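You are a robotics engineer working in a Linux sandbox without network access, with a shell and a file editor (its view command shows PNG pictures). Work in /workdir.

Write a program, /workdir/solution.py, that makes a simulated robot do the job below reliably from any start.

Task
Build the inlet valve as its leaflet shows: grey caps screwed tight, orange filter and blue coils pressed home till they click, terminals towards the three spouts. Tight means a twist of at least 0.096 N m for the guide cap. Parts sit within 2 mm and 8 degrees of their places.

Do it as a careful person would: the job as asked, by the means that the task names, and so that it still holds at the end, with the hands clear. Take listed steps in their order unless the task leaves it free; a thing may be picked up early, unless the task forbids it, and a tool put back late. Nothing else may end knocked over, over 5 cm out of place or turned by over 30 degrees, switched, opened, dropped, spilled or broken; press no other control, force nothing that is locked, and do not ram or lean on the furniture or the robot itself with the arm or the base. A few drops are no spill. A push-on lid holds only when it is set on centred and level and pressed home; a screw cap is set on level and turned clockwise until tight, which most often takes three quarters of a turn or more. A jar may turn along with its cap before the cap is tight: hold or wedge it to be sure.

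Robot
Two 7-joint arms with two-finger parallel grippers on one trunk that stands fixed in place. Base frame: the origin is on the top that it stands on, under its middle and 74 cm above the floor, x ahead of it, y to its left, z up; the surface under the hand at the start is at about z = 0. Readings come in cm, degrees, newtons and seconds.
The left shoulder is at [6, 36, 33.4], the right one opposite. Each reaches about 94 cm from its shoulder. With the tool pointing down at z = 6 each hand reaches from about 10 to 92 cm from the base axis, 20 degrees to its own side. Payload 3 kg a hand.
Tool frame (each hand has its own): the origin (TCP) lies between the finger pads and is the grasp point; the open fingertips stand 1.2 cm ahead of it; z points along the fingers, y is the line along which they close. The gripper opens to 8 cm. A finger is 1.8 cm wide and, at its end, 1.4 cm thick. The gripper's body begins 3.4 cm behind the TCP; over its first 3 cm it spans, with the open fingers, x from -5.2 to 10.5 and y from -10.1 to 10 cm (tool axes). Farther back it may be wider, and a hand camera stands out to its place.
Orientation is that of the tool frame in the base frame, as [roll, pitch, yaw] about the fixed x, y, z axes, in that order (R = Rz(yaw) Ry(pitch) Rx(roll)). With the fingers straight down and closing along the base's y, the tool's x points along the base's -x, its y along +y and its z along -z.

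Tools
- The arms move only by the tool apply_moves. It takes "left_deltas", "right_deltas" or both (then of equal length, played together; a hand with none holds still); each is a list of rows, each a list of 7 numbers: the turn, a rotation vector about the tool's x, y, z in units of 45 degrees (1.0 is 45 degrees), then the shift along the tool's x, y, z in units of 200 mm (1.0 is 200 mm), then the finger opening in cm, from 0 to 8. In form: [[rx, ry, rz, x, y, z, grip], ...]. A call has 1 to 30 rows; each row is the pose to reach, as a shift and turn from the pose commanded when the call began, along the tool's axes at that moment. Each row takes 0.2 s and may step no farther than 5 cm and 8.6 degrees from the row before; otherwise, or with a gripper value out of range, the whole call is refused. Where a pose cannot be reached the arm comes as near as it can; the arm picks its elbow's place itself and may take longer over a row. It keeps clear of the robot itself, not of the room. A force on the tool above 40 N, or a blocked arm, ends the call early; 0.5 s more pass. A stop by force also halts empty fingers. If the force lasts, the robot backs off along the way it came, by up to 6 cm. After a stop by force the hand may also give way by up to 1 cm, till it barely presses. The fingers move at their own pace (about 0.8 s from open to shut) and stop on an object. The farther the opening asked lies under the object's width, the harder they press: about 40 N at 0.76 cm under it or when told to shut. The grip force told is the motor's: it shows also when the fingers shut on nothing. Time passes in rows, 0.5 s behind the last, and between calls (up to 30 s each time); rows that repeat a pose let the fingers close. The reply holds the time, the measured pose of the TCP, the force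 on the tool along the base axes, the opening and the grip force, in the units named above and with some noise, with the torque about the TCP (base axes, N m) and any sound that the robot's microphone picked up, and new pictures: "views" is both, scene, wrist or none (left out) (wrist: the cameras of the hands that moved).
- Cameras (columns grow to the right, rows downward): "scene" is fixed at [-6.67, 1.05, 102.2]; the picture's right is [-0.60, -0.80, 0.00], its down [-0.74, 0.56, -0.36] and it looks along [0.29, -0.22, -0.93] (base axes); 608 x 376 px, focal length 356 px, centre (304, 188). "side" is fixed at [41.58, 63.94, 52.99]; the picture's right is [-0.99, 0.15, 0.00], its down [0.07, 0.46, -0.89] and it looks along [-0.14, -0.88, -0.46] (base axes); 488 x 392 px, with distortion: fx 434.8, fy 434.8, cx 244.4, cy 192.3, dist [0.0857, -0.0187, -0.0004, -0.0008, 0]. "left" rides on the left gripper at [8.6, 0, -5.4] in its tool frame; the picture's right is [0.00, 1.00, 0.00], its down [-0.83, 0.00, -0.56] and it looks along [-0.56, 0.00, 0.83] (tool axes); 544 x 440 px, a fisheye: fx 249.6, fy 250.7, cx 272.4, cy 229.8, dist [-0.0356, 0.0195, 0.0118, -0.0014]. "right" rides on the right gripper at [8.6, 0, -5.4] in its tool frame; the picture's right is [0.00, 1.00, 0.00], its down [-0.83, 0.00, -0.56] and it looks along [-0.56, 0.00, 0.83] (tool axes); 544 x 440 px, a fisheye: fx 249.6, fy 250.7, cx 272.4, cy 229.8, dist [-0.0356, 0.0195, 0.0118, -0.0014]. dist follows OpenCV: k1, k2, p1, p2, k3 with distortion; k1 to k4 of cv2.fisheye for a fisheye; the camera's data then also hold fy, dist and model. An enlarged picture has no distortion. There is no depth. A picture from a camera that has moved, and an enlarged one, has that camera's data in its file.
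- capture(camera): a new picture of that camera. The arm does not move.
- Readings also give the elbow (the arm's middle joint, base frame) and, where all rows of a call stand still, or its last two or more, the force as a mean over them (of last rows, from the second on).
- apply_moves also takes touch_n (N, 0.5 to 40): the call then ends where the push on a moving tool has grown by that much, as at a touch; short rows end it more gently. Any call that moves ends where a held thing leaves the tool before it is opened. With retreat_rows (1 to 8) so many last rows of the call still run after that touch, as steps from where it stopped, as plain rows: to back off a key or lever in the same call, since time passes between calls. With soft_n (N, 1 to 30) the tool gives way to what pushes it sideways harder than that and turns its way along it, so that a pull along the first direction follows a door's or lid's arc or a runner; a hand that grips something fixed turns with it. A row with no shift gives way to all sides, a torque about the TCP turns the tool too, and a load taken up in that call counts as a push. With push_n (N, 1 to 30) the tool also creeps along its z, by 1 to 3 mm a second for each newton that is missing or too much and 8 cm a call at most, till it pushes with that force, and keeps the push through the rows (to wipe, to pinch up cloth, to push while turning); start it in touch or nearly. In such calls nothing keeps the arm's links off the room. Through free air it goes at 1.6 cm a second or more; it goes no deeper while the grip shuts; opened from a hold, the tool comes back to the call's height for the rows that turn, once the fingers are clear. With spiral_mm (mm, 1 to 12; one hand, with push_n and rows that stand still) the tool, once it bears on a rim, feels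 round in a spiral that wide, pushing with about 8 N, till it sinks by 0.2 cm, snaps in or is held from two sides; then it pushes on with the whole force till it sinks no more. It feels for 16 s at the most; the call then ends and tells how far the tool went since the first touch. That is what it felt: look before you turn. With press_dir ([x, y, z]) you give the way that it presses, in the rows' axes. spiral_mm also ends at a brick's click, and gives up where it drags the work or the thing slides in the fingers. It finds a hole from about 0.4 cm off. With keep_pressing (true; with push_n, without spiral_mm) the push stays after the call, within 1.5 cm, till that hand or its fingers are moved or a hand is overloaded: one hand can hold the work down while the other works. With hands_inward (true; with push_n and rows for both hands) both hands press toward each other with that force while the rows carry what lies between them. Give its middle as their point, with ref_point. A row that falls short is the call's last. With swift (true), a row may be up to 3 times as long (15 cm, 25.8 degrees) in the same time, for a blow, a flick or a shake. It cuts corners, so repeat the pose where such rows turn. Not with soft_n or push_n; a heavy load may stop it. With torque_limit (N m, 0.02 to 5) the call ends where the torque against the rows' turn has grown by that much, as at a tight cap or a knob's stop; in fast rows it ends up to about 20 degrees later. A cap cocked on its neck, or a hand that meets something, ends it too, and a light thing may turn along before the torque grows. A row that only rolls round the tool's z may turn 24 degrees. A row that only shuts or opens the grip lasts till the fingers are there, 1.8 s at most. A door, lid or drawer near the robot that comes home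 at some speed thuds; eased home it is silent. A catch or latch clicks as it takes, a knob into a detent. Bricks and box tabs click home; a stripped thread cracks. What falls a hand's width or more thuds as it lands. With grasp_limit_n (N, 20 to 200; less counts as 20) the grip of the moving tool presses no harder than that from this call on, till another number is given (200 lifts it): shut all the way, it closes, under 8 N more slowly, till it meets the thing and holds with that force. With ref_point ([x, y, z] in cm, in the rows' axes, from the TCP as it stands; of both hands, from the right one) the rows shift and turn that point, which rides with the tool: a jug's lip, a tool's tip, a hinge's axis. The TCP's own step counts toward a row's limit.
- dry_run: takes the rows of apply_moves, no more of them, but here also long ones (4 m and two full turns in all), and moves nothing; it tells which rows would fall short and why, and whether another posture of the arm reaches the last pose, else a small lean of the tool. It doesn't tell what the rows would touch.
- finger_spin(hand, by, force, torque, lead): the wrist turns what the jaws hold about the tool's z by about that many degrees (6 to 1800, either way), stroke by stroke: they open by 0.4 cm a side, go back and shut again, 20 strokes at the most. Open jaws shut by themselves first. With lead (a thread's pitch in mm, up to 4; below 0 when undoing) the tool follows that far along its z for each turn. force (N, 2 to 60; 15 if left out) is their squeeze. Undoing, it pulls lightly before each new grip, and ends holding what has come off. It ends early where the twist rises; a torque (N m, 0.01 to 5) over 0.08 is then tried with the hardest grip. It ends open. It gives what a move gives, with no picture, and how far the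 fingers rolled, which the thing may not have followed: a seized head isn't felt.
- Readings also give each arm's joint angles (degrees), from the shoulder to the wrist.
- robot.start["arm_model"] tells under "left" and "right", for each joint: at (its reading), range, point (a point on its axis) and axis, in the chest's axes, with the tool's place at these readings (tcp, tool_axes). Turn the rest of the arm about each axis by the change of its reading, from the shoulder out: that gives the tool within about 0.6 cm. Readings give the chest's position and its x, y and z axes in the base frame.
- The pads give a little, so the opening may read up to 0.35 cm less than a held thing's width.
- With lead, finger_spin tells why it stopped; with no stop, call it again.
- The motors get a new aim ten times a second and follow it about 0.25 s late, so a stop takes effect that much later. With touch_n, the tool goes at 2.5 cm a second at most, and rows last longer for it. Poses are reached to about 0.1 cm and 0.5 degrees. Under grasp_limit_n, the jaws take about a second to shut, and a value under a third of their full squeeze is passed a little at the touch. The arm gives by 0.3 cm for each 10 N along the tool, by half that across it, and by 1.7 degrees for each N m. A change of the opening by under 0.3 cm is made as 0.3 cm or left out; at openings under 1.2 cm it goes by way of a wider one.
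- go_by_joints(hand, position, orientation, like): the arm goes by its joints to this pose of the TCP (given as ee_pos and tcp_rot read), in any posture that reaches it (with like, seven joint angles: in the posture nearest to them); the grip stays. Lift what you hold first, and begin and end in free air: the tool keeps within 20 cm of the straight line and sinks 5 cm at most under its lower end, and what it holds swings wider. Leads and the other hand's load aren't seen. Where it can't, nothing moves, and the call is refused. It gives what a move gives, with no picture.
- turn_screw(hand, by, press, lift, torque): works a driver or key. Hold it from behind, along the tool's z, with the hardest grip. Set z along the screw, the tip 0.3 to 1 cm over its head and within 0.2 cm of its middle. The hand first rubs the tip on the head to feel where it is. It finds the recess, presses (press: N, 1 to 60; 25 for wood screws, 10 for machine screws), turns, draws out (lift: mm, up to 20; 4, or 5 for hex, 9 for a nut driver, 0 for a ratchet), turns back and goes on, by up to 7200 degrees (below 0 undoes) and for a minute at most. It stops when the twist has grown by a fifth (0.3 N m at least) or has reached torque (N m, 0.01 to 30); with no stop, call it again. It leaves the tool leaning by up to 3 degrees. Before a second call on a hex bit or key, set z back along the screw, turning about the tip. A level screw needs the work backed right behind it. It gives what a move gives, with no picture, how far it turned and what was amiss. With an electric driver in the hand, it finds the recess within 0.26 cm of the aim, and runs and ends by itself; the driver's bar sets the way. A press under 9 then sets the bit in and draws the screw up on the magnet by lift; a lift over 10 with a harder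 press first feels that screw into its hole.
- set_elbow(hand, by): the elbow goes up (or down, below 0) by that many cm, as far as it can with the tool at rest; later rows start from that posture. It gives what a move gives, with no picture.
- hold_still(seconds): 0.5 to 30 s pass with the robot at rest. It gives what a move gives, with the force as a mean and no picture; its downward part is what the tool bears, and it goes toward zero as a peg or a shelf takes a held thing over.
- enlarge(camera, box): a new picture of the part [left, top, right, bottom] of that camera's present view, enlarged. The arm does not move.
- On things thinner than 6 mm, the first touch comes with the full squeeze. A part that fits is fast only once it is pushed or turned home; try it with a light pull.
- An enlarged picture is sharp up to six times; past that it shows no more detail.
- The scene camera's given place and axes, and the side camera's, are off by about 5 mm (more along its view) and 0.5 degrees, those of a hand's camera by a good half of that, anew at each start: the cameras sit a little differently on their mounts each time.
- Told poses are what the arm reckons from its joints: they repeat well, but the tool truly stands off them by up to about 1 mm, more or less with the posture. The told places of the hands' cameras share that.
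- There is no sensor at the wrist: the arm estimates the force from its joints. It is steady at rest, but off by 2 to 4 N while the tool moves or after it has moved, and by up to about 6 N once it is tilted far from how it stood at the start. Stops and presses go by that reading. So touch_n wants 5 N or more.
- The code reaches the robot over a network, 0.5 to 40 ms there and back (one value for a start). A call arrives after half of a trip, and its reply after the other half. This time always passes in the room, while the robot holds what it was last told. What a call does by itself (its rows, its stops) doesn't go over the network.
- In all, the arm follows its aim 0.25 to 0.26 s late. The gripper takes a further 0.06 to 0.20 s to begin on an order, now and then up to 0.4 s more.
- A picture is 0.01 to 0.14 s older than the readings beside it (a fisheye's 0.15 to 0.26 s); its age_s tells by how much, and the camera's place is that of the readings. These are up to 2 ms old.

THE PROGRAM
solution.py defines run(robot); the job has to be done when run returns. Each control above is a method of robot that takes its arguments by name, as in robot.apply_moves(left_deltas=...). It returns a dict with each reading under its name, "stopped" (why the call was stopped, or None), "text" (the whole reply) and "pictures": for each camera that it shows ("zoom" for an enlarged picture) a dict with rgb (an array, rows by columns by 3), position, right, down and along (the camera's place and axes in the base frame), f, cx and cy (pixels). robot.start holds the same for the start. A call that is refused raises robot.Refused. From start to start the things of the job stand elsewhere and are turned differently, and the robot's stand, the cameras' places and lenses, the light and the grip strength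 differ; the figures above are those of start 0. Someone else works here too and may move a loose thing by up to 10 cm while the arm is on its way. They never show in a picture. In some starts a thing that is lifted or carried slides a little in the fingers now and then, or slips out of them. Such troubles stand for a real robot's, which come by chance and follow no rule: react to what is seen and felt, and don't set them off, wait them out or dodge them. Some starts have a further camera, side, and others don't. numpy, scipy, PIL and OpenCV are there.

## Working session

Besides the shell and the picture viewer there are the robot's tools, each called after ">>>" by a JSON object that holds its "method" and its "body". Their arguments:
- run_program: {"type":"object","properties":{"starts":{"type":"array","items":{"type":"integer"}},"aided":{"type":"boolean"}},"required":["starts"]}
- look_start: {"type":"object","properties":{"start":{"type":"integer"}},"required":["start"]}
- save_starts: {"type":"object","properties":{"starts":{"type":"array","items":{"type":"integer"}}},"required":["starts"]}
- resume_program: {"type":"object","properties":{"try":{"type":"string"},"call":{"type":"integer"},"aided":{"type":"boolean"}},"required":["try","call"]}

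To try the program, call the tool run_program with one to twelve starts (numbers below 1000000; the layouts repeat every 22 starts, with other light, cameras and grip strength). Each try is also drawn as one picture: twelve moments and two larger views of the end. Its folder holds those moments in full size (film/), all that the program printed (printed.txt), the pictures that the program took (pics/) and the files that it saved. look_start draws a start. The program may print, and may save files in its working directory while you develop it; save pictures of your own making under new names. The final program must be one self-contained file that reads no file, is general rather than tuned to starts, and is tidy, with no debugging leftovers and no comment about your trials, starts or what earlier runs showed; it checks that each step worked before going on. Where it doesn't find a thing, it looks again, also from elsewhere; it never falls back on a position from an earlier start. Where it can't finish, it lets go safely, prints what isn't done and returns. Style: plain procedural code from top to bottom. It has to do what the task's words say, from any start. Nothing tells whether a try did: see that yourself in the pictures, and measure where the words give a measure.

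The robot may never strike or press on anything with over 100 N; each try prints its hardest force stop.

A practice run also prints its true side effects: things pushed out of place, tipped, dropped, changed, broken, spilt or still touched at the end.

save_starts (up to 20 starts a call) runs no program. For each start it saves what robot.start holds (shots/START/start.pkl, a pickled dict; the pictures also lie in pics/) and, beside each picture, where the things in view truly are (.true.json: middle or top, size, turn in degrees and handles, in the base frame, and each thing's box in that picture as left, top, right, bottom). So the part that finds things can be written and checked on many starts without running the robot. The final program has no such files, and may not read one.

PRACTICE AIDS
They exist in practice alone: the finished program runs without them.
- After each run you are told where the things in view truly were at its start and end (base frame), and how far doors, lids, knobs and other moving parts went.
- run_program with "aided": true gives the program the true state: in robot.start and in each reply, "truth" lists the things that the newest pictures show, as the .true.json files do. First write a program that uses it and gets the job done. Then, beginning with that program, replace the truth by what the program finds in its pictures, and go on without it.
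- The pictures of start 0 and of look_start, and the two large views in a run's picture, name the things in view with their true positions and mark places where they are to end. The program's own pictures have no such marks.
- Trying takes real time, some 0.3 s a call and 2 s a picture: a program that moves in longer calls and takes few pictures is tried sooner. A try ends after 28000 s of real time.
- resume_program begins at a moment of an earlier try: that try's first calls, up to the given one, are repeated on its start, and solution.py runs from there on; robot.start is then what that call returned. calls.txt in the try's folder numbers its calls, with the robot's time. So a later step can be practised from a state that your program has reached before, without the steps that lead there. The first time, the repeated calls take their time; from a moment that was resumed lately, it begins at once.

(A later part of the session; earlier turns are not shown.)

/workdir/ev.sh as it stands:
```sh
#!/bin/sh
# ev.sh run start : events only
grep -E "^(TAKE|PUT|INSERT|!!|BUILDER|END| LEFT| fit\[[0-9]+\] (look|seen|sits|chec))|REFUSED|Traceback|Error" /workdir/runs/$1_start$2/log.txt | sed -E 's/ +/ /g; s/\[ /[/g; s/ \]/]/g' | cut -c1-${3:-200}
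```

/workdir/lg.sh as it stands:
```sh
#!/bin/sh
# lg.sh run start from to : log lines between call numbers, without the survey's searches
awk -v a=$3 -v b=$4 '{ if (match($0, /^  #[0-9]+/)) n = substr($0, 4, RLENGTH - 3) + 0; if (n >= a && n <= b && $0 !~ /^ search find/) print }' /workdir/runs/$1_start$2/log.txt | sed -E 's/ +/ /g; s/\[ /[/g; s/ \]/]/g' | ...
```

```bash
cd /workdir; ./ev.sh 033 2 220 | sed -n 1,90p
```

```text
BUILDER ['left', 'right'] {'left': (array([-0.24, 0.11, 0.24]), array([0.28, 0.01, 0.16])), 'right': (array([-0. , 0.38, -0.71]), array([0.14, 0.23, -0.06]))} -59.0 73.0 15 real 452
TAKE coil left at [21.79 -34.86 1.4] hold 0 0 ((0, 0), (0, 0)) lean 10 fits False cost 5.2 open 4.8 way 3 h14 #68 real 518
 fit[15] look_at coil share 0.83 at [21.89 -34.99 1.4] tilt 0.0 moved [-0.07 -0. 0.] [0.01 0.01 3.51] TRUE [21.9, -35.0, 1.4] tilt 0 yaw -127.0
 fit[16] look_at_held coil share 0.84 at [30.62 -34.51 12.81] tilt 0.1 moved [-0.02 0.07 -0.] [0.01 -0.17 0.19] TRUE [30.7, -34.5, 12.8] tilt 0 yaw -127.0
PUT coil at [15. -2. 0.] lean 10 tilt 0 cost 6.5 goal z 2.53 #87
 fit[17] look_at_held coil share 0.86 at [14.98 -1.95 3.34] tilt 0.1 moved [-0.06 0.03 -0.01] [0. -0.05 0.08] TRUE [15.1, -1.9, 3.3] tilt 0 yaw -90.0
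TAKE cap right at [12.25 -49.36 1.31] hold 2 10 ((1, 0), (0, -20)) lean 10 fits False cost 41.1 open 4.7 way 2 h9 #97 real 726
 fit[18] look_at cap share 0.56 at [12.24 -49.39 1.27] tilt 109.9 moved [-0.01 -0.03 -0.05] [-0.48 0.36 2.43] TRUE [12.4, -49.4, 1.3] tilt 111 yaw -149.0
TAKE cap right at [12.24 -49.39 1.27] hold 2 10 ((1, 0.65), (0, -20)) lean 10 fits False cost 39.3 open 4.7 way 2 h9 #106 real 833
 fit[19] look_at cap share 0.53 at [12.26 -49.43 1.3] tilt 109.9 moved [0.02 -0.04 -0.01] [-0.51 0.41 2.59] TRUE [12.4, -49.4, 1.3] tilt 111 yaw -149.0
 fit[20] look_at_held cap share 0.04 at [11.69 -50.42 7.43] tilt 70.3 moved [0.01 0. -0.03] [0.04 -0. -0.04] TRUE [13.4, -47.9, 6.0] tilt 137 yaw -161.0
PUT cap at [57. 6. 0.] lean -5 tilt 90 cost 20.9 goal z 4.33 #119
 #121 REFUSED go_by_joints was refused: it found no way there; nothing moved [-58. -37. 75. 134. 107. 22. 46.]
 fit[21] look_at_held cap share 0.03 at [57.02 5.96 3.8] tilt 89.9 moved [-0.03 0. -0.04] [0.03 -0. 0.01] TRUE [54.4, 3.9, 3.5] tilt 156 yaw 4.0
TAKE filter left at [46.15 -16.47 1.4] hold 1 0 ((0, 0), (0, 0)) lean -0 fits True cost 5.1 open 3.1 way 2 h14 #133 real 943
 fit[22] look_at filter share 0.84 at [46.27 -16.4 1.4] tilt 0.0 moved [-0.03 -0.03 -0.] [0. -0.01 -3.09] TRUE [46.3, -16.4, 1.4] tilt 0 yaw 97.0
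 fit[23] look_at_held filter share 0.89 at [46.37 -16.4 12.47] tilt 0.9 moved [-0.12 -0.04 0.01] [-0.01 -0.55 -0.02] TRUE [46.3, -16.4, 12.5] tilt 0 yaw 97.0
INSERT ('filter', 5.6, 0.0) #150
 fit[24] seen_shift valve share 0.83 at [32.4 -23.51 2.16] tilt 0.1 moved [0.05 -0.12 -0.01] [0.01 0.02 -0.03] 
 fit[25] look_at_held filter share 0.87 at [36.73 -23.5 7.1] tilt 0.3 moved [-0.12 -0.02 0.01] [-0.02 -0.04 -0.01] TRUE [36.6, -23.5, 7.1] tilt 0 yaw 90.0
 LEFT filter [0.01 0.02 0.01] True
 fit[26] check_fitted filter share 0.85 at [36.71 -23.51 4.35] tilt 0.4 moved [0.12 -0.01 -0.13] [0.07 0.35 -0.71] TRUE [36.6, -23.5, 4.5] tilt 0 yaw 89.0
TAKE diaphragm left at [20.11 -10.34 0.65] hold 0 0 ((0, 0), (0, 0)) lean -0 fits True cost 1.6 open 2.8 way 2 h14 #167 real 1026
 fit[27] look_at diaphragm share 0.92 at [20.25 -10.28 0.65] tilt 0.0 moved [-0. 0.02 0.] [-0. -0.01 -0.03] TRUE [20.2, -10.2, 0.7] tilt 0 yaw 145.0
 fit[28] look_at_held diaphragm share 0.85 at [20.32 -10.23 12.92] tilt 5.0 moved [-0.07 0. -0.09] [-0.05 4.97 0.04] TRUE [20.3, -10.2, 12.9] tilt 1 yaw 147.0
INSERT ('diaphragm', 0.0, 0.0) #179
PUT diaphragm at [21. -8. 0.] lean 5 tilt 0 cost 4.9 goal z 1.74 #179
 fit[29] look_at_held diaphragm share 0.79 at [20.89 -8.05 2.68] tilt 0.4 moved [0. -0.05 0.03] [0.12 0.31 -0.02] TRUE [20.9, -8.0, 2.6] tilt 5 yaw 42.0
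TAKE diaphragm left at [21.02 -8.02 0.65] hold 0 0 ((0, 0), (0, 0)) lean -0 fits True cost 1.4 open 2.8 way 2 h14 #191 real 1105
 fit[30] look_at diaphragm share 0.90 at [20.99 -8.09 0.65] tilt 0.0 moved [0.03 -0.04 0.] [-0.01 -0.01 -0.02] TRUE [21.0, -8.0, 0.7] tilt 0 yaw 42.0
 fit[31] look_at_held diaphragm share 0.70 at [20.97 -8.11 12.68] tilt 1.1 moved [-0.04 -0.02 0.02] [0.03 0.98 -0.07] TRUE [20.9, -8.0, 12.7] tilt 1 yaw 39.0
INSERT ('diaphragm', 0.0, 0.0) #203
 fit[32] seen_shift valve share 0.75 at [32.41 -23.49 2.14] tilt 0.1 moved [0.06 -0.1 -0.03] [0. -0.02 -0.02] 
 fit[33] look_at_held diaphragm share 0.80 at [30.93 -23.44 5.42] tilt 0.9 moved [0.03 -0.01 0.] [0. 0.98 -0.02] TRUE [30.9, -23.4, 5.4] tilt 0 yaw 115.0
 LEFT diaphragm [0.03 -0.01 -0.02] True
 fit[34] check_fitted diaphragm share 0.90 at [30.99 -23.54 3.81] tilt 2.6 moved [-0. -0.04 0.03] [0.99 -2.41 0.08] TRUE [31.0, -23.5, 3.8] tilt 0 yaw 115.0
TAKE diaphragm left at [42.34 -7.11 0.65] hold 0 0 ((0, 0), (0, 0)) lean -0 fits True cost 1.4 open 2.8 way 2 h14 #217 real 1169
 fit[35] look_at diaphragm share 0.93 at [42.47 -7.04 0.65] tilt 0.0 moved [0.01 0. -0.] [-0.01 -0. 0.02] TRUE [42.5, -7.0, 0.7] tilt 0 yaw -13.0
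 fit[36] look_at_held diaphragm share 0.82 at [42.42 -6.98 12.73] tilt 4.8 moved [-0. -0. -0.01] [0.01 4.64 -0.01] TRUE [42.4, -7.0, 12.7] tilt 2 yaw -13.0
INSERT ('diaphragm', 0.0, 5.2) #229
 fit[37] seen_shift valve share 0.65 at [32.4 -23.51 2.16] tilt 0.1 moved [0.05 -0.11 -0.01] [-0.01 -0.01 -0.] 
 fit[38] look_at_held diaphragm share 0.79 at [31. -18.39 5.5] tilt 0.5 moved [-0. -0.03 -0.01] [-0. -0.67 -0.09] TRUE [31.0, -18.4, 5.5] tilt 4 yaw -73.0
 LEFT diaphragm [-0.05 -0.03 -0.01] True
 fit[39] check_fitted diaphragm share 0.89 at [30.97 -18.33 3.88] tilt 3.3 moved [0.01 -0.02 0.08] [0.01 -3.3 -0.2] TRUE [31.0, -18.3, 3.8] tilt 0 yaw -72.0
TAKE diaphragm left at [46.52 2.9 0.65] hold 0 0 ((0, 0), (0, 0)) lean -0 fits True cost 1.9 open 2.8 way 2 h14 #243 real 1232
 fit[40] look_at diaphragm share 0.90 at [46.63 2.97 0.65] tilt 0.0 moved [0.02 0.03 0.] [-0.01 -0.01 -0.02] TRUE [46.6, 3.0, 0.7] tilt 0 yaw 71.0
 fit[41] look_at_held diaphragm share 0.78 at [46.77 2.99 12.66] tilt 2.0 moved [-0.08 -0.02 -0.01] [0.03 2.22 -0.13] TRUE [46.7, 3.0, 12.7] tilt 1 yaw 69.0
INSERT ('diaphragm', 0.0, -5.2) #255
 fit[42] seen_shift valve share 0.69 at [32.39 -23.54 2.17] tilt 0.1 moved [0.04 -0.14 -0.] [0.01 -0.02 -0.02] 
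 fit[43] look_at_held diaphragm share 0.72 at [31.02 -28.82 5.48] tilt 1.1 moved [-0.06 0. -0.02] [0.15 1.12 -0.03] TRUE [31.0, -28.8, 5.5] tilt 1 yaw 69.0
 LEFT diaphragm [-0.01 -0.01 -0.04] True
 fit[44] check_fitted diaphragm share 0.90 at [30.98 -28.75 3.86] tilt 3.5 moved [-0.01 -0.01 0.07] [1.26 -3.27 -0.27] TRUE [31.0, -28.7, 3.8] tilt 0 yaw 69.0
TAKE plunger left at [33.55 -1.15 1.9] hold 0 0 ((0, 0), (0, 0)) lean -0 fits True cost 0.8 open 2.3 way 2 h14 #269 real 1288
 fit[45] look_at plunger share 0.87 at [33.7 -1.05 1.9] tilt 0.0 moved [0.15 0.1 -0.] [-0. -0. 0.] TRUE [33.7, -1.0, 1.9] tilt 0 yaw 90.0
 fit[46] look_at plunger share 0.87 at [33.7 -1.05 1.9] tilt 0.0 moved [0. 0. -0.] [-0. -0. 0.01] TRUE [33.7, -1.0, 1.9] tilt 0 yaw 90.0
 fit[47] look_at_held plunger share 0.64 at [33.73 -1.03 13.1] tilt 1.8 moved [-0.04 0.02 -0.06] [-0.22 -1.77 -0.] TRUE [33.7, -1.0, 13.0] tilt 0 yaw 90.0
INSERT ('plunger', 0.0, 0.0) #281
 fit[48] check_fitted diaphragm share 0.88 at [30.94 -23.53 4.14] tilt 3.4 moved [0. -0.13 0.34] [0.57 -3.42 -0.01] TRUE [31.0, -23.5, 3.8] tilt 0 yaw 115.0
!! a diaphragm does not sit right
PUT plunger at [43. -2. 0.] lean 0 tilt 0 cost 3.0 goal z 2.58 #285
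 fit[49] look_at_held plunger share 0.66 at [43.08 -2.1 3.66] tilt 1.7 moved [-0.07 -0.01 -0.03] [0.06 -1.69 0.] TRUE [43.1, -2.1, 3.6] tilt 0 yaw 30.0
TAKE diaphragm left at [30.94 -23.53 4.14] hold 0 0 ((0, 0), (0, 0)) lean -0 fits True cost 1.7 open 2.8 way 2 h14 #295 real 1345
 fit[50] look_at diaphragm share 0.84 at [30.83 -23.59 4.13] tilt 3.4 moved [-0.11 -0.06 -0.] [-0. 0.01 0.68] TRUE [31.0, -23.5, 3.8] tilt 0 yaw 115.0
 fit[51] look_at diaphragm share 0.85 at [30.87 -23.57 4.04] tilt 2.7 moved [0.04 0.01 -0.09] [0.24 0.81 0.09] TRUE [31.0, -23.5, 3.8] tilt 0 yaw 115.0
 fit[52] look_at_held diaphragm share 0.74 at [30.95 -23.56 12.61] tilt 0.3 moved [-0.06 0.01 0.11] [0.03 2.12 -0.] TRUE [31.0, -23.5, 12.5] tilt 0 yaw 112.0
INSERT ('diaphragm', 0.0, 0.0) #307
 fit[53] seen_shift valve share 0.82 at [32.41 -23.53 2.15] tilt 0.1 moved [0.06 -0.13 -0.02] [0. -0.02 -0.03] 
 fit[54] look_at_held diaphragm share 0.71 at [30.95 -23.56 5.44] tilt 0.3 moved [-0.01 -0.02 0.] [-0.14 0.13 -0.08] TRUE [31.1, -23.6, 5.2] tilt 2 yaw 67.0
 LEFT diaphragm [-0.12 0.14 0.18] True
 fit[55] check_fitted diaphragm share 0.91 at [30.97 -23.54 3.88] tilt 3.3 moved [-0.03 -0. 0.1] [-0.44 -3.32 -0.14] TRUE [31.0, -23.5, 3.8] tilt 0 yaw 73.0
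TAKE plunger left at [29.35 -1.16 1.9] hold 0 0 ((0, 0), (0, 0)) lean -0 fits True cost 1.3 open 2.3 way 2 h14 #322 real 1408
 fit[56] look_at plunger share 0.86 at [29.45 -1.06 1.9] tilt 0.0 moved [0.1 0.09 -0.] [-0. 0. -0.01] TRUE [29.5, -1.0, 1.9] tilt 0 yaw 90.0
 fit[57] look_at plunger share 0.86 at [29.45 -1.06 1.9] tilt 0.0 moved [0. 0. -0.] [-0. 0. 0.02] TRUE [29.5, -1.0, 1.9] tilt 0 yaw 90.0
 fit[58] look_at_held plunger share 0.68 at [29.48 -1.01 12.99] tilt 2.2 moved [-0.08 0.03 -0.09] [-0.23 -2.04 -0.] TRUE [29.4, -1.0, 12.9] tilt 0 yaw 91.0
INSERT ('plunger', 0.0, 0.0) #335
 fit[59] check_fitted diaphragm share 0.89 at [30.95 -23.51 4.06] tilt 2.2 moved [0.02 -0.11 0.26] [0.99 -1.9 -0.01] TRUE [31.0, -23.5, 3.8] tilt 0 yaw 73.0
 fit[60] seen_shift diaphragm share 0.76 at [30.98 -23.51 3.82] tilt 0.1 moved [0.04 -0.11 0.02] [0.01 -0. -0.] TRUE [31.0, -23.5, 3.8] tilt 0 yaw 73.0
 fit[61] look_at_held plunger share 0.64 at [30.92 -23.66 7.49] tilt 0.9 moved [-0.11 -0.02 -0.16] [0.25 0.86 -0.] TRUE [30.9, -23.6, 7.4] tilt 0 yaw 1.0
 LEFT plunger [0.03 -0.03 -0.08] True
 fit[62] check_fitted plunger share 0.70 at [30.95 -23.56 5.23] tilt 0.2 moved [-0.03 -0.05 0.01] [-0.07 0.19 0.02] TRUE [30.9, -23.5, 5.2] tilt 0 yaw 1.0
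TAKE plunger left at [25.15 -1.16 1.9] hold 0 0 ((0, 0), (0, 0)) lean -0 fits True cost 1.2 open 2.3 way 2 h14 #352 real 1461
 fit[63] look_at plunger share 0.86 at [25.26 -1.07 1.9] tilt 0.0 moved [0.1 0.09 -0.] [-0. -0. 0.01] TRUE [25.3, -1.0, 1.9] tilt 0 yaw 90.0
 fit[64] look_at plunger share 0.86 at [25.26 -1.07 1.9] tilt 0.0 moved [0. 0. -0.] [-0. -0. 0.02] TRUE [25.3, -1.0, 1.9] tilt 0 yaw 90.0
 fit[65] look_at_held plunger share 0.58 at [25.22 -1.03 13.02] tilt 0.9 moved [-0. 0.02 -0.02] [-0.22 0.98 0.] TRUE [25.3, -1.0, 13.0] tilt 0 yaw 90.0
INSERT ('plunger', 0.0, 5.2) #365
 #366 REFUSED go_by_joints was refused: it found no way there; nothing moved [32. 37. 34. 102. -26. 49. 48.]
 fit[66] check_fitted diaphragm share 0.89 at [30.95 -18.32 4.09] tilt 2.9 moved [0.03 -0.12 0.28] [0.74 -2.8 -0.01] TRUE [31.0, -18.3, 3.8] tilt 0 yaw -72.0
!! a diaphragm does not sit right
PUT plunger at [45. -10. 0.] lean -0 tilt 0 cost 3.4 goal z 2.59 #371
 fit[67] look_at_held plunger share 0.75 at [45.1 -10.04 3.62] tilt 1.9 moved [-0.09 -0.03 -0.06] [0.28 -1.92 0.] TRUE [45.0, -10.0, 3.6] tilt 0 yaw 0.0
```

```bash
cd /workdir; cat dev/fl.py; cat dev/st.py
```

```text
"""load fits of a run; S = namespace of the source"""
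import pickle, glob, json, sys, os, numpy as np, cv2
from PIL import Image
S = {}
exec(compile(''.join(open(f).read() for f in sorted(glob.glob('/workdir/src/*.py'))), 'src', 'exec'), S)
np.set_printoptions(precision=2, suppress=True, linewidth=200)
def load(run, start):
    d = f'/workdir/runs/{run}_start{start}/'
    recs = pickle.load(open(d + 'fits.pkl', 'rb'))
    metas = {f: json.load(open(f)) for f in sorted(glob.glob(d + 'pics/*.json')) if 'true' not in f}
    def pic(v):
        best = min(metas, key=lambda f: np.abs(np.array(metas[f]['position']) - v['position']).sum() + np.abs(np.array(metas[f]['along']) - v['along']).sum() * 10 + abs(metas[f]['f'] - v['f']) / 100 + abs(metas[f]['cx'] - v['cx']) / 100+ abs(metas[f]['cy'] - v['cy']) / 100)
        return dict(v, rgb=np.array(Image.open(best[:-5] + '.png').convert('RGB')), file=best)
    def get(i):
        r = dict(recs[i]); r['views'] = [pic(v) for v in r['views']]
        S['things'][:] = [dict(t) for t in r['things']]; S['mount'].update(r['mount']); S['bench_tint'].update(r['tint'])
        return r
    return recs, get
def draw(view, thing, colour=(0, 255, 0), img=None, scale=1):
    img = cv2.resize(view['rgb'], None, fx=scale, fy=scale) if img is None else img
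    pts, _ = S['seen_edges'](view, thing)
    for u, v in S['pixels'](view, S['carry'](thing['pose'], pts)) * scale: cv2.circle(img, (int(round(u)), int(round(v))), 1, colour, -1)
    return img
def sheet(imgs, name, cols=4, size=400):
    imgs = [cv2.resize(i, (size, size), interpolation=cv2.INTER_AREA) for i in imgs]
    while len(imgs) % cols: imgs.append(imgs[0] * 0)
    Image.fromarray(np.vstack([np.hstack(imgs[i:i + cols]) for i in range(0, len(imgs), cols)])).save('/workdir/v/' + name + '.png')
"""load the program's state at a STEP of a run"""
import sys; sys.path.insert(0,'/workdir/dev')
from fl import *
import re, time
def state(run, start, call=None):
    d=f'/workdir/runs/{run}_start{start}/'
    states,lens=pickle.load(open(d+'states.pkl','rb')); call=max(states) if call is None else call
    for k,v in pickle.loads(states[call]).items():
        S[k].clear(); (S[k].extend if isinstance(v,list) else S[k].update)(v)
    q={h:S['PARKED'] for h in S['HANDS']}
    for l in open(d+'log.txt'):
        m=re.match(r'  #(\d+) \d+s \w\w ([lr]) .*? q\[([^]]*)\]',l)
        if m and int(m[1])<=call: q['left' if m[2]=='l' else 'right']=np.array(m[3].split(),float)
    S['now'].update({h+'_joint angles':q[h] for h in q}); S['draw_map']([]); S['ease_at'].cache_clear()
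    return sorted(states)
def gaps(hand,q):
    from scipy.spatial.distance import cdist
    B=S['BALLS']; c=S['balls_at'](hand,np.array(q,float))[0]; o=S['balls_at'](S['other'](hand),S['PARKED'])[0]
    d=cdist(c,o)-B[:,4]-B[:,4][:,None]
    st=S['distances'](S['SHAPES']['stand'],c[8:])-B[8:,4:5]
    pole=S['CAMERA_POLE']; v=pole[1]-pole[0]; a=np.clip((c-pole[0])@v/(v@v),0,1); dp=np.linalg.norm(c-pole[0]-a[:,None]*v,axis=1)-B[:,4]
    f,s=S['BALL_PAIRS']; own=np.linalg.norm(c[f]-c[s],axis=1)-B[f,4]-B[s,4]; k=own.argmin()
    return f"tool {S['tool_at'](hand,np.array(q,float))[:3,3].round()} other {d.min():.1f} trunk {st[:,0].min():.1f} bases {st[:,1:].min():.1f} pole {dp.min():.1f} own {own.min():.1f} ({f[k]},{s[k]}) lee {S['leeway'](np.array(q,float)):.0f}"
```

```bash
cd /workdir; for s in 5 7; do echo == $s; ./ev.sh 033 $s 200 | grep -v "fit\[" | tail -22 | head -14; done; echo; ./ev.sh 033 9
```

```text
== 5
TAKE coil right at [17.73 -38.84 1.4] hold 0 -20 ((1, 0), (0, -20)) lean -50 fits False cost 22.8 open 5.9 way 3 h8 #130 real 1046
!! the right hand does not get to where it should
TAKE coil right at [17.91 -38.81 1.4] hold 0 -20 ((1, 0), (0, -20)) lean -50 fits False cost 23.7 open 6.5 way 3 h8 #141 real 1120
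!! the right hand does not get to where it should
TAKE coil right at [17.88 -38.84 1.4] hold 0 -20 ((1, 0), (0, -20)) lean -50 fits False cost 24.2 open 6.5 way 3 h8 #151 real 1193
!! the right hand does not get to where it should
TAKE coil right at [17.87 -38.83 1.4] hold 0 -20 ((1, 0), (0, -20)) lean -50 fits False cost 25.0 open 6.5 way 3 h8 #161 real 1267
!! the right hand does not get to where it should
TAKE coil right at [17.89 -38.81 1.4] hold 0 -20 ((1, 0), (0, -20)) lean -50 fits False cost 24.0 open 6.5 way 3 h8 #174 real 1335
!! the right hand does not get to where it should
TAKE coil right at [17.87 -38.79 1.4] hold 0 -20 ((1, 0), (0, -20)) lean -50 fits False cost 25.0 open 6.5 way 3 h8 #184 real 1382
!! the right hand does not get to where it should
TAKE coil right at [17.87 -38.79 1.4] hold 0 -20 ((1, 0), (0, -20)) lean -50 fits False cost 25.3 open 6.5 way 3 h8 #194 real 1420
!! the right hand does not get to where it should
== 7
 #195 REFUSED go_by_joints was refused: it found no way there; nothing moved [-121. 47. 103. 167. -66. 51. -47.]
 #196 REFUSED go_by_joints was refused: it found no way there; nothing moved [-107. 59. 99. 164. -73. 62. -29.]
 #197 REFUSED go_by_joints was refused: it found no way there; nothing moved [-100. 65. 97. 163. -76. 68. -20.]
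!! the right hand does not get to where it should
INSERT ('filter', 5.6, 0.0) #199
 #200 REFUSED go_by_joints was refused: it found no way there; nothing moved [-121. 47. 103. 167. -66. 51. -47.]
 #201 REFUSED go_by_joints was refused: it found no way there; nothing moved [-107. 59. 99. 164. -73. 62. -29.]
 #202 REFUSED go_by_joints was refused: it found no way there; nothing moved [-100. 65. 97. 163. -76. 68. -20.]
!! the right hand does not get to where it should
INSERT ('filter', 5.6, 0.0) #204
 #205 REFUSED go_by_joints was refused: it found no way there; nothing moved [-121. 47. 103. 167. -66. 51. -47.]
 #206 REFUSED go_by_joints was refused: it found no way there; nothing moved [-107. 59. 99. 164. -73. 62. -29.]
 #207 REFUSED go_by_joints was refused: it found no way there; nothing moved [-100. 65. 97. 163. -76. 68. -20.]
!! the right hand does not get to where it should

 #53 REFUSED go_by_joints was refused: it found no way there; nothing moved [33. -29. -18. 121. -54. 23. -58.]
!! the right arm was stopped (right hand): the arm was blocked (forearm on something outside); the commanded pose is now the measured one
!! Not fitted: filter, diaphragm, diaphragm, diaphragm, plunger, plunger, plunger, cap, cap, cap, coil, coil, coil
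END 89s real 203 cpu 25 rss 209 {'command': 1, 'draw_map': 2, 'route': 0, 'search': 17, 'fit': 3, 'take_stock': 24}
```

```bash
cd /workdir; ./lg.sh 033 5 66 145 260; echo ======; ./lg.sh 033 9 40 60 300
```

```text
 #68 113s go r dq 2 [30.85 -33.56 12.02] q[-101 -17 95 155 -143 -28 -129] F[-0.3, -0.3, -0.1] op 7.99 0.1
 #69 115s ap r n3 [30.93 -40.62 11.92] q[-120 -16 100 154 -145 -28 -142] F[-1.4, 0.5, -0.4] op 7.99 0.0
 fit[3] calibrate valve share 0.79 at [32.31 -33.54 2.18] tilt 0.2 moved [0.05 0.04 0.] [-0.02 0. -0.3] 
 fit[4] take_stock rack share 0.97 at [29.36 -11.17 0.5] tilt 0.0 moved [-0.1 -0.02 0.] [0. -0. -0.3] 
 fit[5] find coil share 0.68 at [56.22 -61.27 1.4] tilt 0.0 moved [0.02 0.05 -0.] [-0. -0.01 1.72] 
 fit[6] find coil share 0.75 at [17.73 -38.84 1.4] tilt 0.0 moved [0.04 -0.01 0.] [0. 0.01 -2.07] 
 fit[7] find coil share 0.78 at [20.49 -63.06 1.4] tilt 0.0 moved [-0.07 0. 0.] [-0.01 0.01 1.11] 
 fit[8] find filter share 0.95 at [36.12 -52.59 1.4] tilt 0.0 moved [-0. -0.03 0.] [-0. -0. 1.51] 
 fit[9] find cap share 0.72 at [45.53 -57.26 1.31] tilt 110.5 moved [0.05 -0. -0.] [-0. 0.01 2.22] 
 fit[10] find cap share 0.57 at [30.19 -52.11 1.31] tilt 110.5 moved [0.01 0.06 -0.] [0.01 -0.02 1.67] 
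 fit[11] find cap share 0.61 at [28.1 -47.12 1.31] tilt 110.5 moved [0.03 -0.05 -0.] [0.01 -0.01 0.52] 
 fit[12] find diaphragm share 0.94 at [35.92 -17.71 0.65] tilt 0.0 moved [0.01 0. -0.] [0. 0. 0.07] 
 fit[13] find diaphragm share 0.90 at [20.19 -20.88 0.65] tilt 0.0 moved [0.02 -0.04 -0.] [0. -0. 0.06] 
 fit[14] find diaphragm share 0.91 at [10.59 -19.9 0.65] tilt 0.0 moved [0.06 0.02 -0.] [-0. 0. 0.] 
BUILDER ['left', 'right'] {'left': (array([-0.05, -0.29, 0.28]), array([0.05, 0.1 , -0.05])), 'right': (array([-0.15, -0.02, 0.31]), array([0.13, -0.34, 0.47]))} -69.0 73.0 15 real 481
STEP #71
TAKE coil right at [20.49 -63.06 1.4] hold 1 0 ((0, 0), (0, 20)) lean -0 fits False cost 13.3 open 5.8 way 2 h14 #71 real 700
 #72 147s ap r n1 [30.9 -40.63 11.95] q[-120 -16 99 154 -146 -28 -142] F[-1.3, 0.5, -0.7] op 5.8 0.1
 #73 152s go r dq 0 [40.42 -51.89 31.35] q[-31 -40 16 166 -46 35 -56] F[0.2, -0.3, -0.1] op 5.8 0.1
 #74 154s go r dq 4 [30.98 -48.77 17.85] q[12 1 -31 145 -11 83 -62] F[-0.6, 0.2, 0.1] op 5.8 0.2
 #75 157s go r dq 4 [35.35 -38.91 29.82] q[63 38 -85 124 22 129 -64] F[-3.4, 2.0, 0.5] op 5.8 0.2
 #76 160s go r dq 3 [21.15 -62.85 13.96] q[60 73 -89 163 67 63 -26] F[0.5, 0.6, 0.9] op 5.8 0.0
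 search look_at coil 0.90 [20.74 -62.93 1.4] off 0.28 tilt 0
 fit[15] look_at coil share 0.91 at [20.71 -62.96 1.41] tilt 0.0 moved [-0.03 -0.03 0.01] [-0. -0.02 1.19] TRUE [20.8, -62.9, 1.4] tilt 0 yaw -69.0
 #79 162s ap r n1 [21.18 -62.84 13.96] q[60 73 -89 163 67 63 -26] F[0.3, 0.7, 0.8] op 5.8 0.0
 #80 163s ap r n1 [21.48 -62.68 13.97] q[61 72 -89 164 67 63 -26] F[-1.3, 0.1, 1.3] op 5.8 0.0
 #81 167s ap r n8 {'touch_n': 8} [21.36 -62.67 6.14] q[53 71 -72 160 81 55 -27] F[0.1, 0.7, 1.9] op 5.8 0.1
 #82 169s ap r n4 {'touch_n': 8} [21.42 -62.61 3.06] q[50 72 -65 158 87 53 -29] F[-1.2, -0.3, 3.0] op 5.8 0.0
 #83 170s ap r n1 {'grasp_limit_n': 200} [21.47 -62.63 3.23] q[50 72 -66 158 87 53 -29] F[-1.3, 0.8, 5.9] op 2.92 38.0
 #84 172s ap r n3 {'touch_n': 15} [21.42 -62.62 5.17] q[52 72 -70 160 83 54 -28] F[0.2, 0.6, -2.4] op 2.81 33.9
 #85 173s ap r n3 [21.44 -62.57 13.96] q[61 72 -89 164 67 63 -26] F[-0.6, 0.5, -2.0] op 2.81 33.9
 fit[16] look_at_held coil share 0.17 at [20.45 -62.98 12.27] tilt 20.0 moved [0.03 0. 0.04] [-0.02 -0.14 0.05] TRUE [20.3, -63.1, 12.1] tilt 7 yaw -68.0
STEP #87
PUT coil at [19. -6. 0.] lean 0 tilt 0 cost 8.5 goal z 3.29 #87
 #88 206s go r dq 3 [27.93 -40.36 39.88] q[94 33 -104 131 -8 134 22] F[-2.2, 2.2, -1.4] op 2.81 33.1
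 #89 REFUSED go_by_joints was refused: it found no way there; nothing moved [4. -36. -5. 95. -3. 142. -8.]
 #90 REFUSED go_by_joints was refused: it found no way there; nothing moved [50. -3. -55. 113. -5. 138. 8.]
 #91 208s go r dq 2 [32.71 -40.8 38.3] q[71 12 -79 122 -6 136 18] F[-4.1, 2.8, 0.5] op 2.81 33.4
 #92 209s go r dq 3 [35.62 -41.2 43.53] q[52 -3 -58 113 -5 138 8] F[-3.3, 1.4, 0.1] op 2.81 33.2
 #93 212s go r dq 0 [23.95 -38.99 68.11] q[4 -36 -5 95 -3 142 -8] F[1.0, -0.1, -1.1] op 2.81 33.2
 #94 214s go r dq 2 [39.28 -25.66 33.29] q[-3 14 35 114 -23 128 -44] F[-2.4, 1.5, 1.1] op 2.81 33.2
 #95 216s go r dq 2 [20.82 -12.57 14.71] q[-12 61 78 134 -43 114 -81] F[1.4, 0.3, -0.4] op 2.81 33.3
 #96 218s go r dq 3 [20.3 -10.76 11.01] q[-28 69 86 148 -62 96 -87] F[-0.8, 0.0, 0.6] op 2.81 33.3
 #97 REFUSED go_by_joints was refused: it found no way there; nothing moved [-44. 80. 94. 162. -84. 82. -92.]
 #98 218s go r dq 3 [19.81 -8.7 11.62] q[-36 73 90 155 -72 88 -90] F[0.0, 0.5, -1.4] op 2.81 33.1
 #99 REFUSED go_by_joints was refused: it found no way there; nothing moved [-44. 80. 94. 162. -84. 82. -92.]
 #100 221s ap r n3 [19.24 -6.3 14.02] q[-52 38 104 165 -60 44 -104] F[0.4, -1.1, -2.5] op 2.81 33.6
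 #101 REFUSED go_by_joints was refused: it found no way there; nothing moved [-44. 80. 94. 162. -84. 82. -92.]
 #102 REFUSED go_by_joints was refused: it found no way there; nothing moved [-48. 59. 99. 163. -72. 63. -98.]
 #103 REFUSED go_by_joints was refused: it found no way there; nothing moved [-50. 48. 102. 164. -66. 53. -101.]
 #104 221s ap r n1 [19.11 -6.59 14.62] q[-54 40 106 165 -59 46 -105] F[-0.2, 0.9, -2.4] op 2.81 33.0
 #105 REFUSED go_by_joints was refused: it found no way there; nothing moved [-48. 59. 99. 163. -72. 63. -98.]
 #106 222s ap r n1 [19.08 -6.59 14.83] q[-54 40 106 165 -59 46 -105] F[-1.0, 0.6, -1.8] op 2.81 33.0
 #107 REFUSED go_by_joints was refused: it found no way there; nothing moved [-44. 80. 94. 162. -84. 82. -92.]
 #108 REFUSED go_by_joints was refused: it found no way there; nothing moved [-49. 60. 100. 164. -71. 64. -99.]
 #109 REFUSED go_by_joints was refused: it found no way there; nothing moved [-52. 50. 103. 165. -65. 55. -102.]
 #110 223s ap r n1 [19.14 -6.76 15.29] q[-55 42 107 165 -58 48 -107] F[-0.6, 1.7, -1.2] op 2.81 33.5
 #111 REFUSED go_by_joints was refused: it found no way there; nothing moved [-49. 60. 100. 164. -71. 64. -99.]
 #112 224s ap r n1 [19.2 -6.85 15.31] q[-56 42 108 166 -58 48 -106] F[-0.6, 0.7, -0.1] op 2.81 33.5
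 #113 REFUSED go_by_joints was refused: it found no way there; nothing moved [-44. 80. 94. 162. -84. 82. -92.]
 #114 REFUSED go_by_joints was refused: it found no way there; nothing moved [-50. 61. 101. 164. -71. 65. -99.]
 #115 REFUSED go_by_joints was refused: it found no way there; nothing moved [-53. 51. 104. 165. -65. 56. -103.]
 #116 224s ap r n1 [19.33 -6.91 15.84] q[-57 43 109 166 -58 48 -107] F[-0.2, 1.1, -1.1] op 2.81 33.1
 #117 REFUSED go_by_joints was refused: it found no way there; nothing moved [-50. 61. 101. 164. -71. 65. -99.]
 #118 225s ap r n1 [19.33 -6.88 15.61] q[-56 42 108 166 -58 48 -107] F[-0.2, 0.9, 0.5] op 2.81 33.4
!! the right arm finds no way to the posture planned
STEP #119
PUT coil at [19. -6. 0.] lean 0 tilt 0 cost 7.7 goal z 3.29 #119
 #120 REFUSED go_by_joints was refused: it found no way there; nothing moved [-51. 41. 102. 165. -62. 46. -102.]
 #121 228s ap r n1 [19.26 -6.47 14.01] q[-52 38 104 165 -60 44 -104] F[-1.2, -0.2, 0.7] op 2.81 33.2
 #122 233s ap r n9 {'touch_n': 8} [19.29 -6.31 5.22] q[3 16 48 162 -60 13 -101] F[-0.6, -0.4, 0.6] op 2.81 33.3
 fit[17] look_at_held coil share 0.13 at [18.99 -5.97 3.37] tilt 0.6 moved [-0.05 -0.01 -0.04] [-0.03 0.5 -0.02] TRUE [19.0, -5.9, 3.1] tilt 13 yaw -150.0
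 #125 238s ap r n15 {'touch_n': 6} [19.25 -6.36 3.62] q[10 19 39 160 -69 13 -94] F[-0.9, 0.0, 2.6] op 2.81 32.5 stopped in row 13 (right hand): TOUCH
 #126 239s ap r n1 [19.25 -6.36 3.62] q[10 19 39 160 -69 13 -94] F[-0.7, 0.3, 1.7] op 3.89 0.1
 #127 240s ap r n1 [19.25 -6.36 3.61] q[10 19 39 160 -69 13 -93] F[-0.9, 0.4, 1.9] op 5.29 0.1
 #128 241s ap r n2 [19.25 -6.39 5.63] q[3 14 49 164 -56 13 -104] F[-0.5, -0.8, -1.3] op 5.29 0.1
 #129 242s ap r n2 {'touch_n': 15} [19.26 -6.32 7.62] q[-14 9 70 167 -38 13 -117] F[-0.3, -0.2, -2.0] op 5.29 0.1
 #130 243s ap r n3 [19.32 -6.4 14.03] q[-62 26 116 167 -45 34 -113] F[-0.7, -0.5, -1.1] op 5.29 0.0
STEP #130
TAKE coil right at [17.73 -38.84 1.4] hold 0 -20 ((1, 0), (0, -20)) lean -50 fits False cost 22.8 open 5.9 way 3 h8 #130 real 1046
 #131 259s ap r n1 [19.31 -6.39 13.99] q[-62 26 116 167 -45 34 -113] F[-0.9, -0.6, -0.7] op 5.98 0.1
 #132 261s go r dq 2 [42.03 -0.83 26.61] q[-44 11 92 128 -21 60 -83] F[-1.3, -0.6, -1.2] op 5.98 0.1
 #133 264s go r dq 1 [23.09 -41.83 9.57] q[-93 -84 104 153 55 106 -77] F[-0.8, 2.1, 0.2] op 5.98 0.0
 #134 266s ap r n3 [17.92 -40.03 7.77] q[-86 -77 109 162 59 101 -74] F[-0.7, 1.0, 1.2] op 5.98 0.0 right hand out of reach, approached as far as the arm can: row 3 (row 3: the arm would meet the robot's body; short by 0.5 cm and 0.0 degrees)
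 search look_at coil 0.89 [17.91 -38.73 1.4] off 0.21 tilt 0
 fit[18] look_at coil share 0.88 at [17.91 -38.81 1.4] tilt 0.0 moved [-0. -0.08 0.] [-0. 0.01 -1.36] TRUE [18.0, -38.8, 1.4] tilt 0 yaw 129.0
 #137 268s ap r n1 [17.94 -40.04 7.78] q[-86 -77 109 162 59 101 -74] F[-0.9, 1.0, 1.2] op 6.59 0.0
 #138 269s ap r n1 [17.94 -40.04 7.78] q[-86 -77 109 162 59 101 -74] F[-0.9, 1.0, 1.2] op 6.59 0.0 right hand out of reach, approached as far as the arm can: row 1 (row 1: the arm would meet the robot's body; short by 0.4 cm and 1.0 degrees)
 #139 270s ap r n3 {'touch_n': 8} [17.94 -40.05 7.67] q[-86 -77 109 162 59 101 -74] F[-1.0, 1.0, 1.1] op 6.59 0.0 right hand out of reach, approached as far as the arm can: row 1 (row 1: the arm would meet the robot's body; short by 0.6 cm and 0.0 degrees)
!! the right hand does not get to where it should
 #141 274s ap r n5 {'touch_n': 15} [17.9 -40.03 12.] q[-84 -64 97 165 46 94 -67] F[-1.9, 1.7, -1.2] op 6.59 0.0
STEP #141
TAKE coil right at [17.91 -38.81 1.4] hold 0 -20 ((1, 0), (0, -20)) lean -50 fits False cost 23.7 open 6.5 way 3 h8 #141 real 1120
 #142 289s ap r n1 [17.91 -40.03 11.99] q[-84 -64 97 165 46 94 -67] F[-1.8, 1.6, -1.4] op 6.59 0.0
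 #143 290s go r dq 4 [20.43 -40.77 9.62] q[-93 -60 103 160 46 89 -65] F[-3.7, 1.0, 1.8] op 6.59 0.0
 #144 290s ap r n2 [17.99 -40.04 7.76] q[-92 -59 108 164 50 86 -65] F[-0.9, 0.6, 1.8] op 6.59 0.0 right hand out of reach, approached as far as the arm can: row 2 (row 2: the arm would meet the robot's body; short by 0.5 cm and 0.0 degrees)
 search look_at coil 0.89 [17.91 -38.81 1.4] off 0.00 tilt 0
 fit[19] look_at coil share 0.88 at [17.88 -38.84 1.4] tilt 0.0 moved [-0.03 -0.03 0.] [0. 0.01 -1.42] TRUE [18.0, -38.8, 1.4] tilt 0 yaw 129.0
======
 #41 66s go l dq 1 [30.84 -23.34 13.95] q[66 30 1 106 -1 44 -45] F[-0.9, -0.2, -1.1] op 8.0 0.0
 #44 71s go l dq 1 [30.82 -23.33 13.98] q[66 30 1 106 -1 44 -166] F[-0.1, -0.3, -0.8] op 8.0 0.1
 #47 74s go l dq 2 [30.81 -23.34 13.98] q[64 30 3 106 -3 44 -111] F[-0.3, -0.3, 0.5] op 8.0 0.0
 #48 75s ap l n3 [23.86 -23.37 14.05] q[68 27 6 112 -4 41 -104] F[1.1, -1.3, 0.0] op 8.0 0.0
 fit[2] calibrate valve share 0.78 at [32.32 -23.37 2.17] tilt 0.1 moved [0.07 -0.02 0.] [0.13 0.01 -0.11] 
 #51 81s go l dq 4 [53.84 1.09 42.3] q[38 1 -1 106 -2 66 -52] F[0.7, -1.0, 0.1] op 8.0 0.0
 #52 83s go l dq 0 [48.94 36.05 65.74] q[0 -25 0 100 0 90 0] F[1.6, -0.4, -1.7] op 8.0 0.1
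 #53 REFUSED go_by_joints was refused: it found no way there; nothing moved [33. -29. -18. 121. -54. 23. -58.]
 #54 84s go r dq 1 [57.16 -36.5 67.88] q[16 -27 -9 111 -27 56 -29] F[-2.4, 0.6, 0.4] op 8.0 0.1
 #55 87s go r dq 28 [56.57 -33.1 71.33] q[44 -35 -24 115 -54 51 -40] F[-3.9, 0.5, 0.0] op 8.0 0.0 the right forearm leant on something, up to 123 N hardest press of base, trunk or arm so far: 74 N stopped (right hand): the arm was blocked (forearm on something outside)
 #56 89s go r dq 1 [57.1 -36.46 67.84] q[16 -27 -9 111 -26 56 -30] F[-1.9, 1.9, 1.5] op 8.0 0.0 hardest press of base, trunk or arm so far: 74 N
!! the right arm was stopped (right hand): the arm was blocked (forearm on something outside); the commanded pose is now the measured one
!! Not fitted: filter, diaphragm, diaphragm, diaphragm, plunger, plunger, plunger, cap, cap, cap, coil, coil, coil
END 89s real 203 cpu 25 rss 209 {'command': 1, 'draw_map': 2, 'route': 0, 'search': 17, 'fit': 3, 'take_stock': 24}
```

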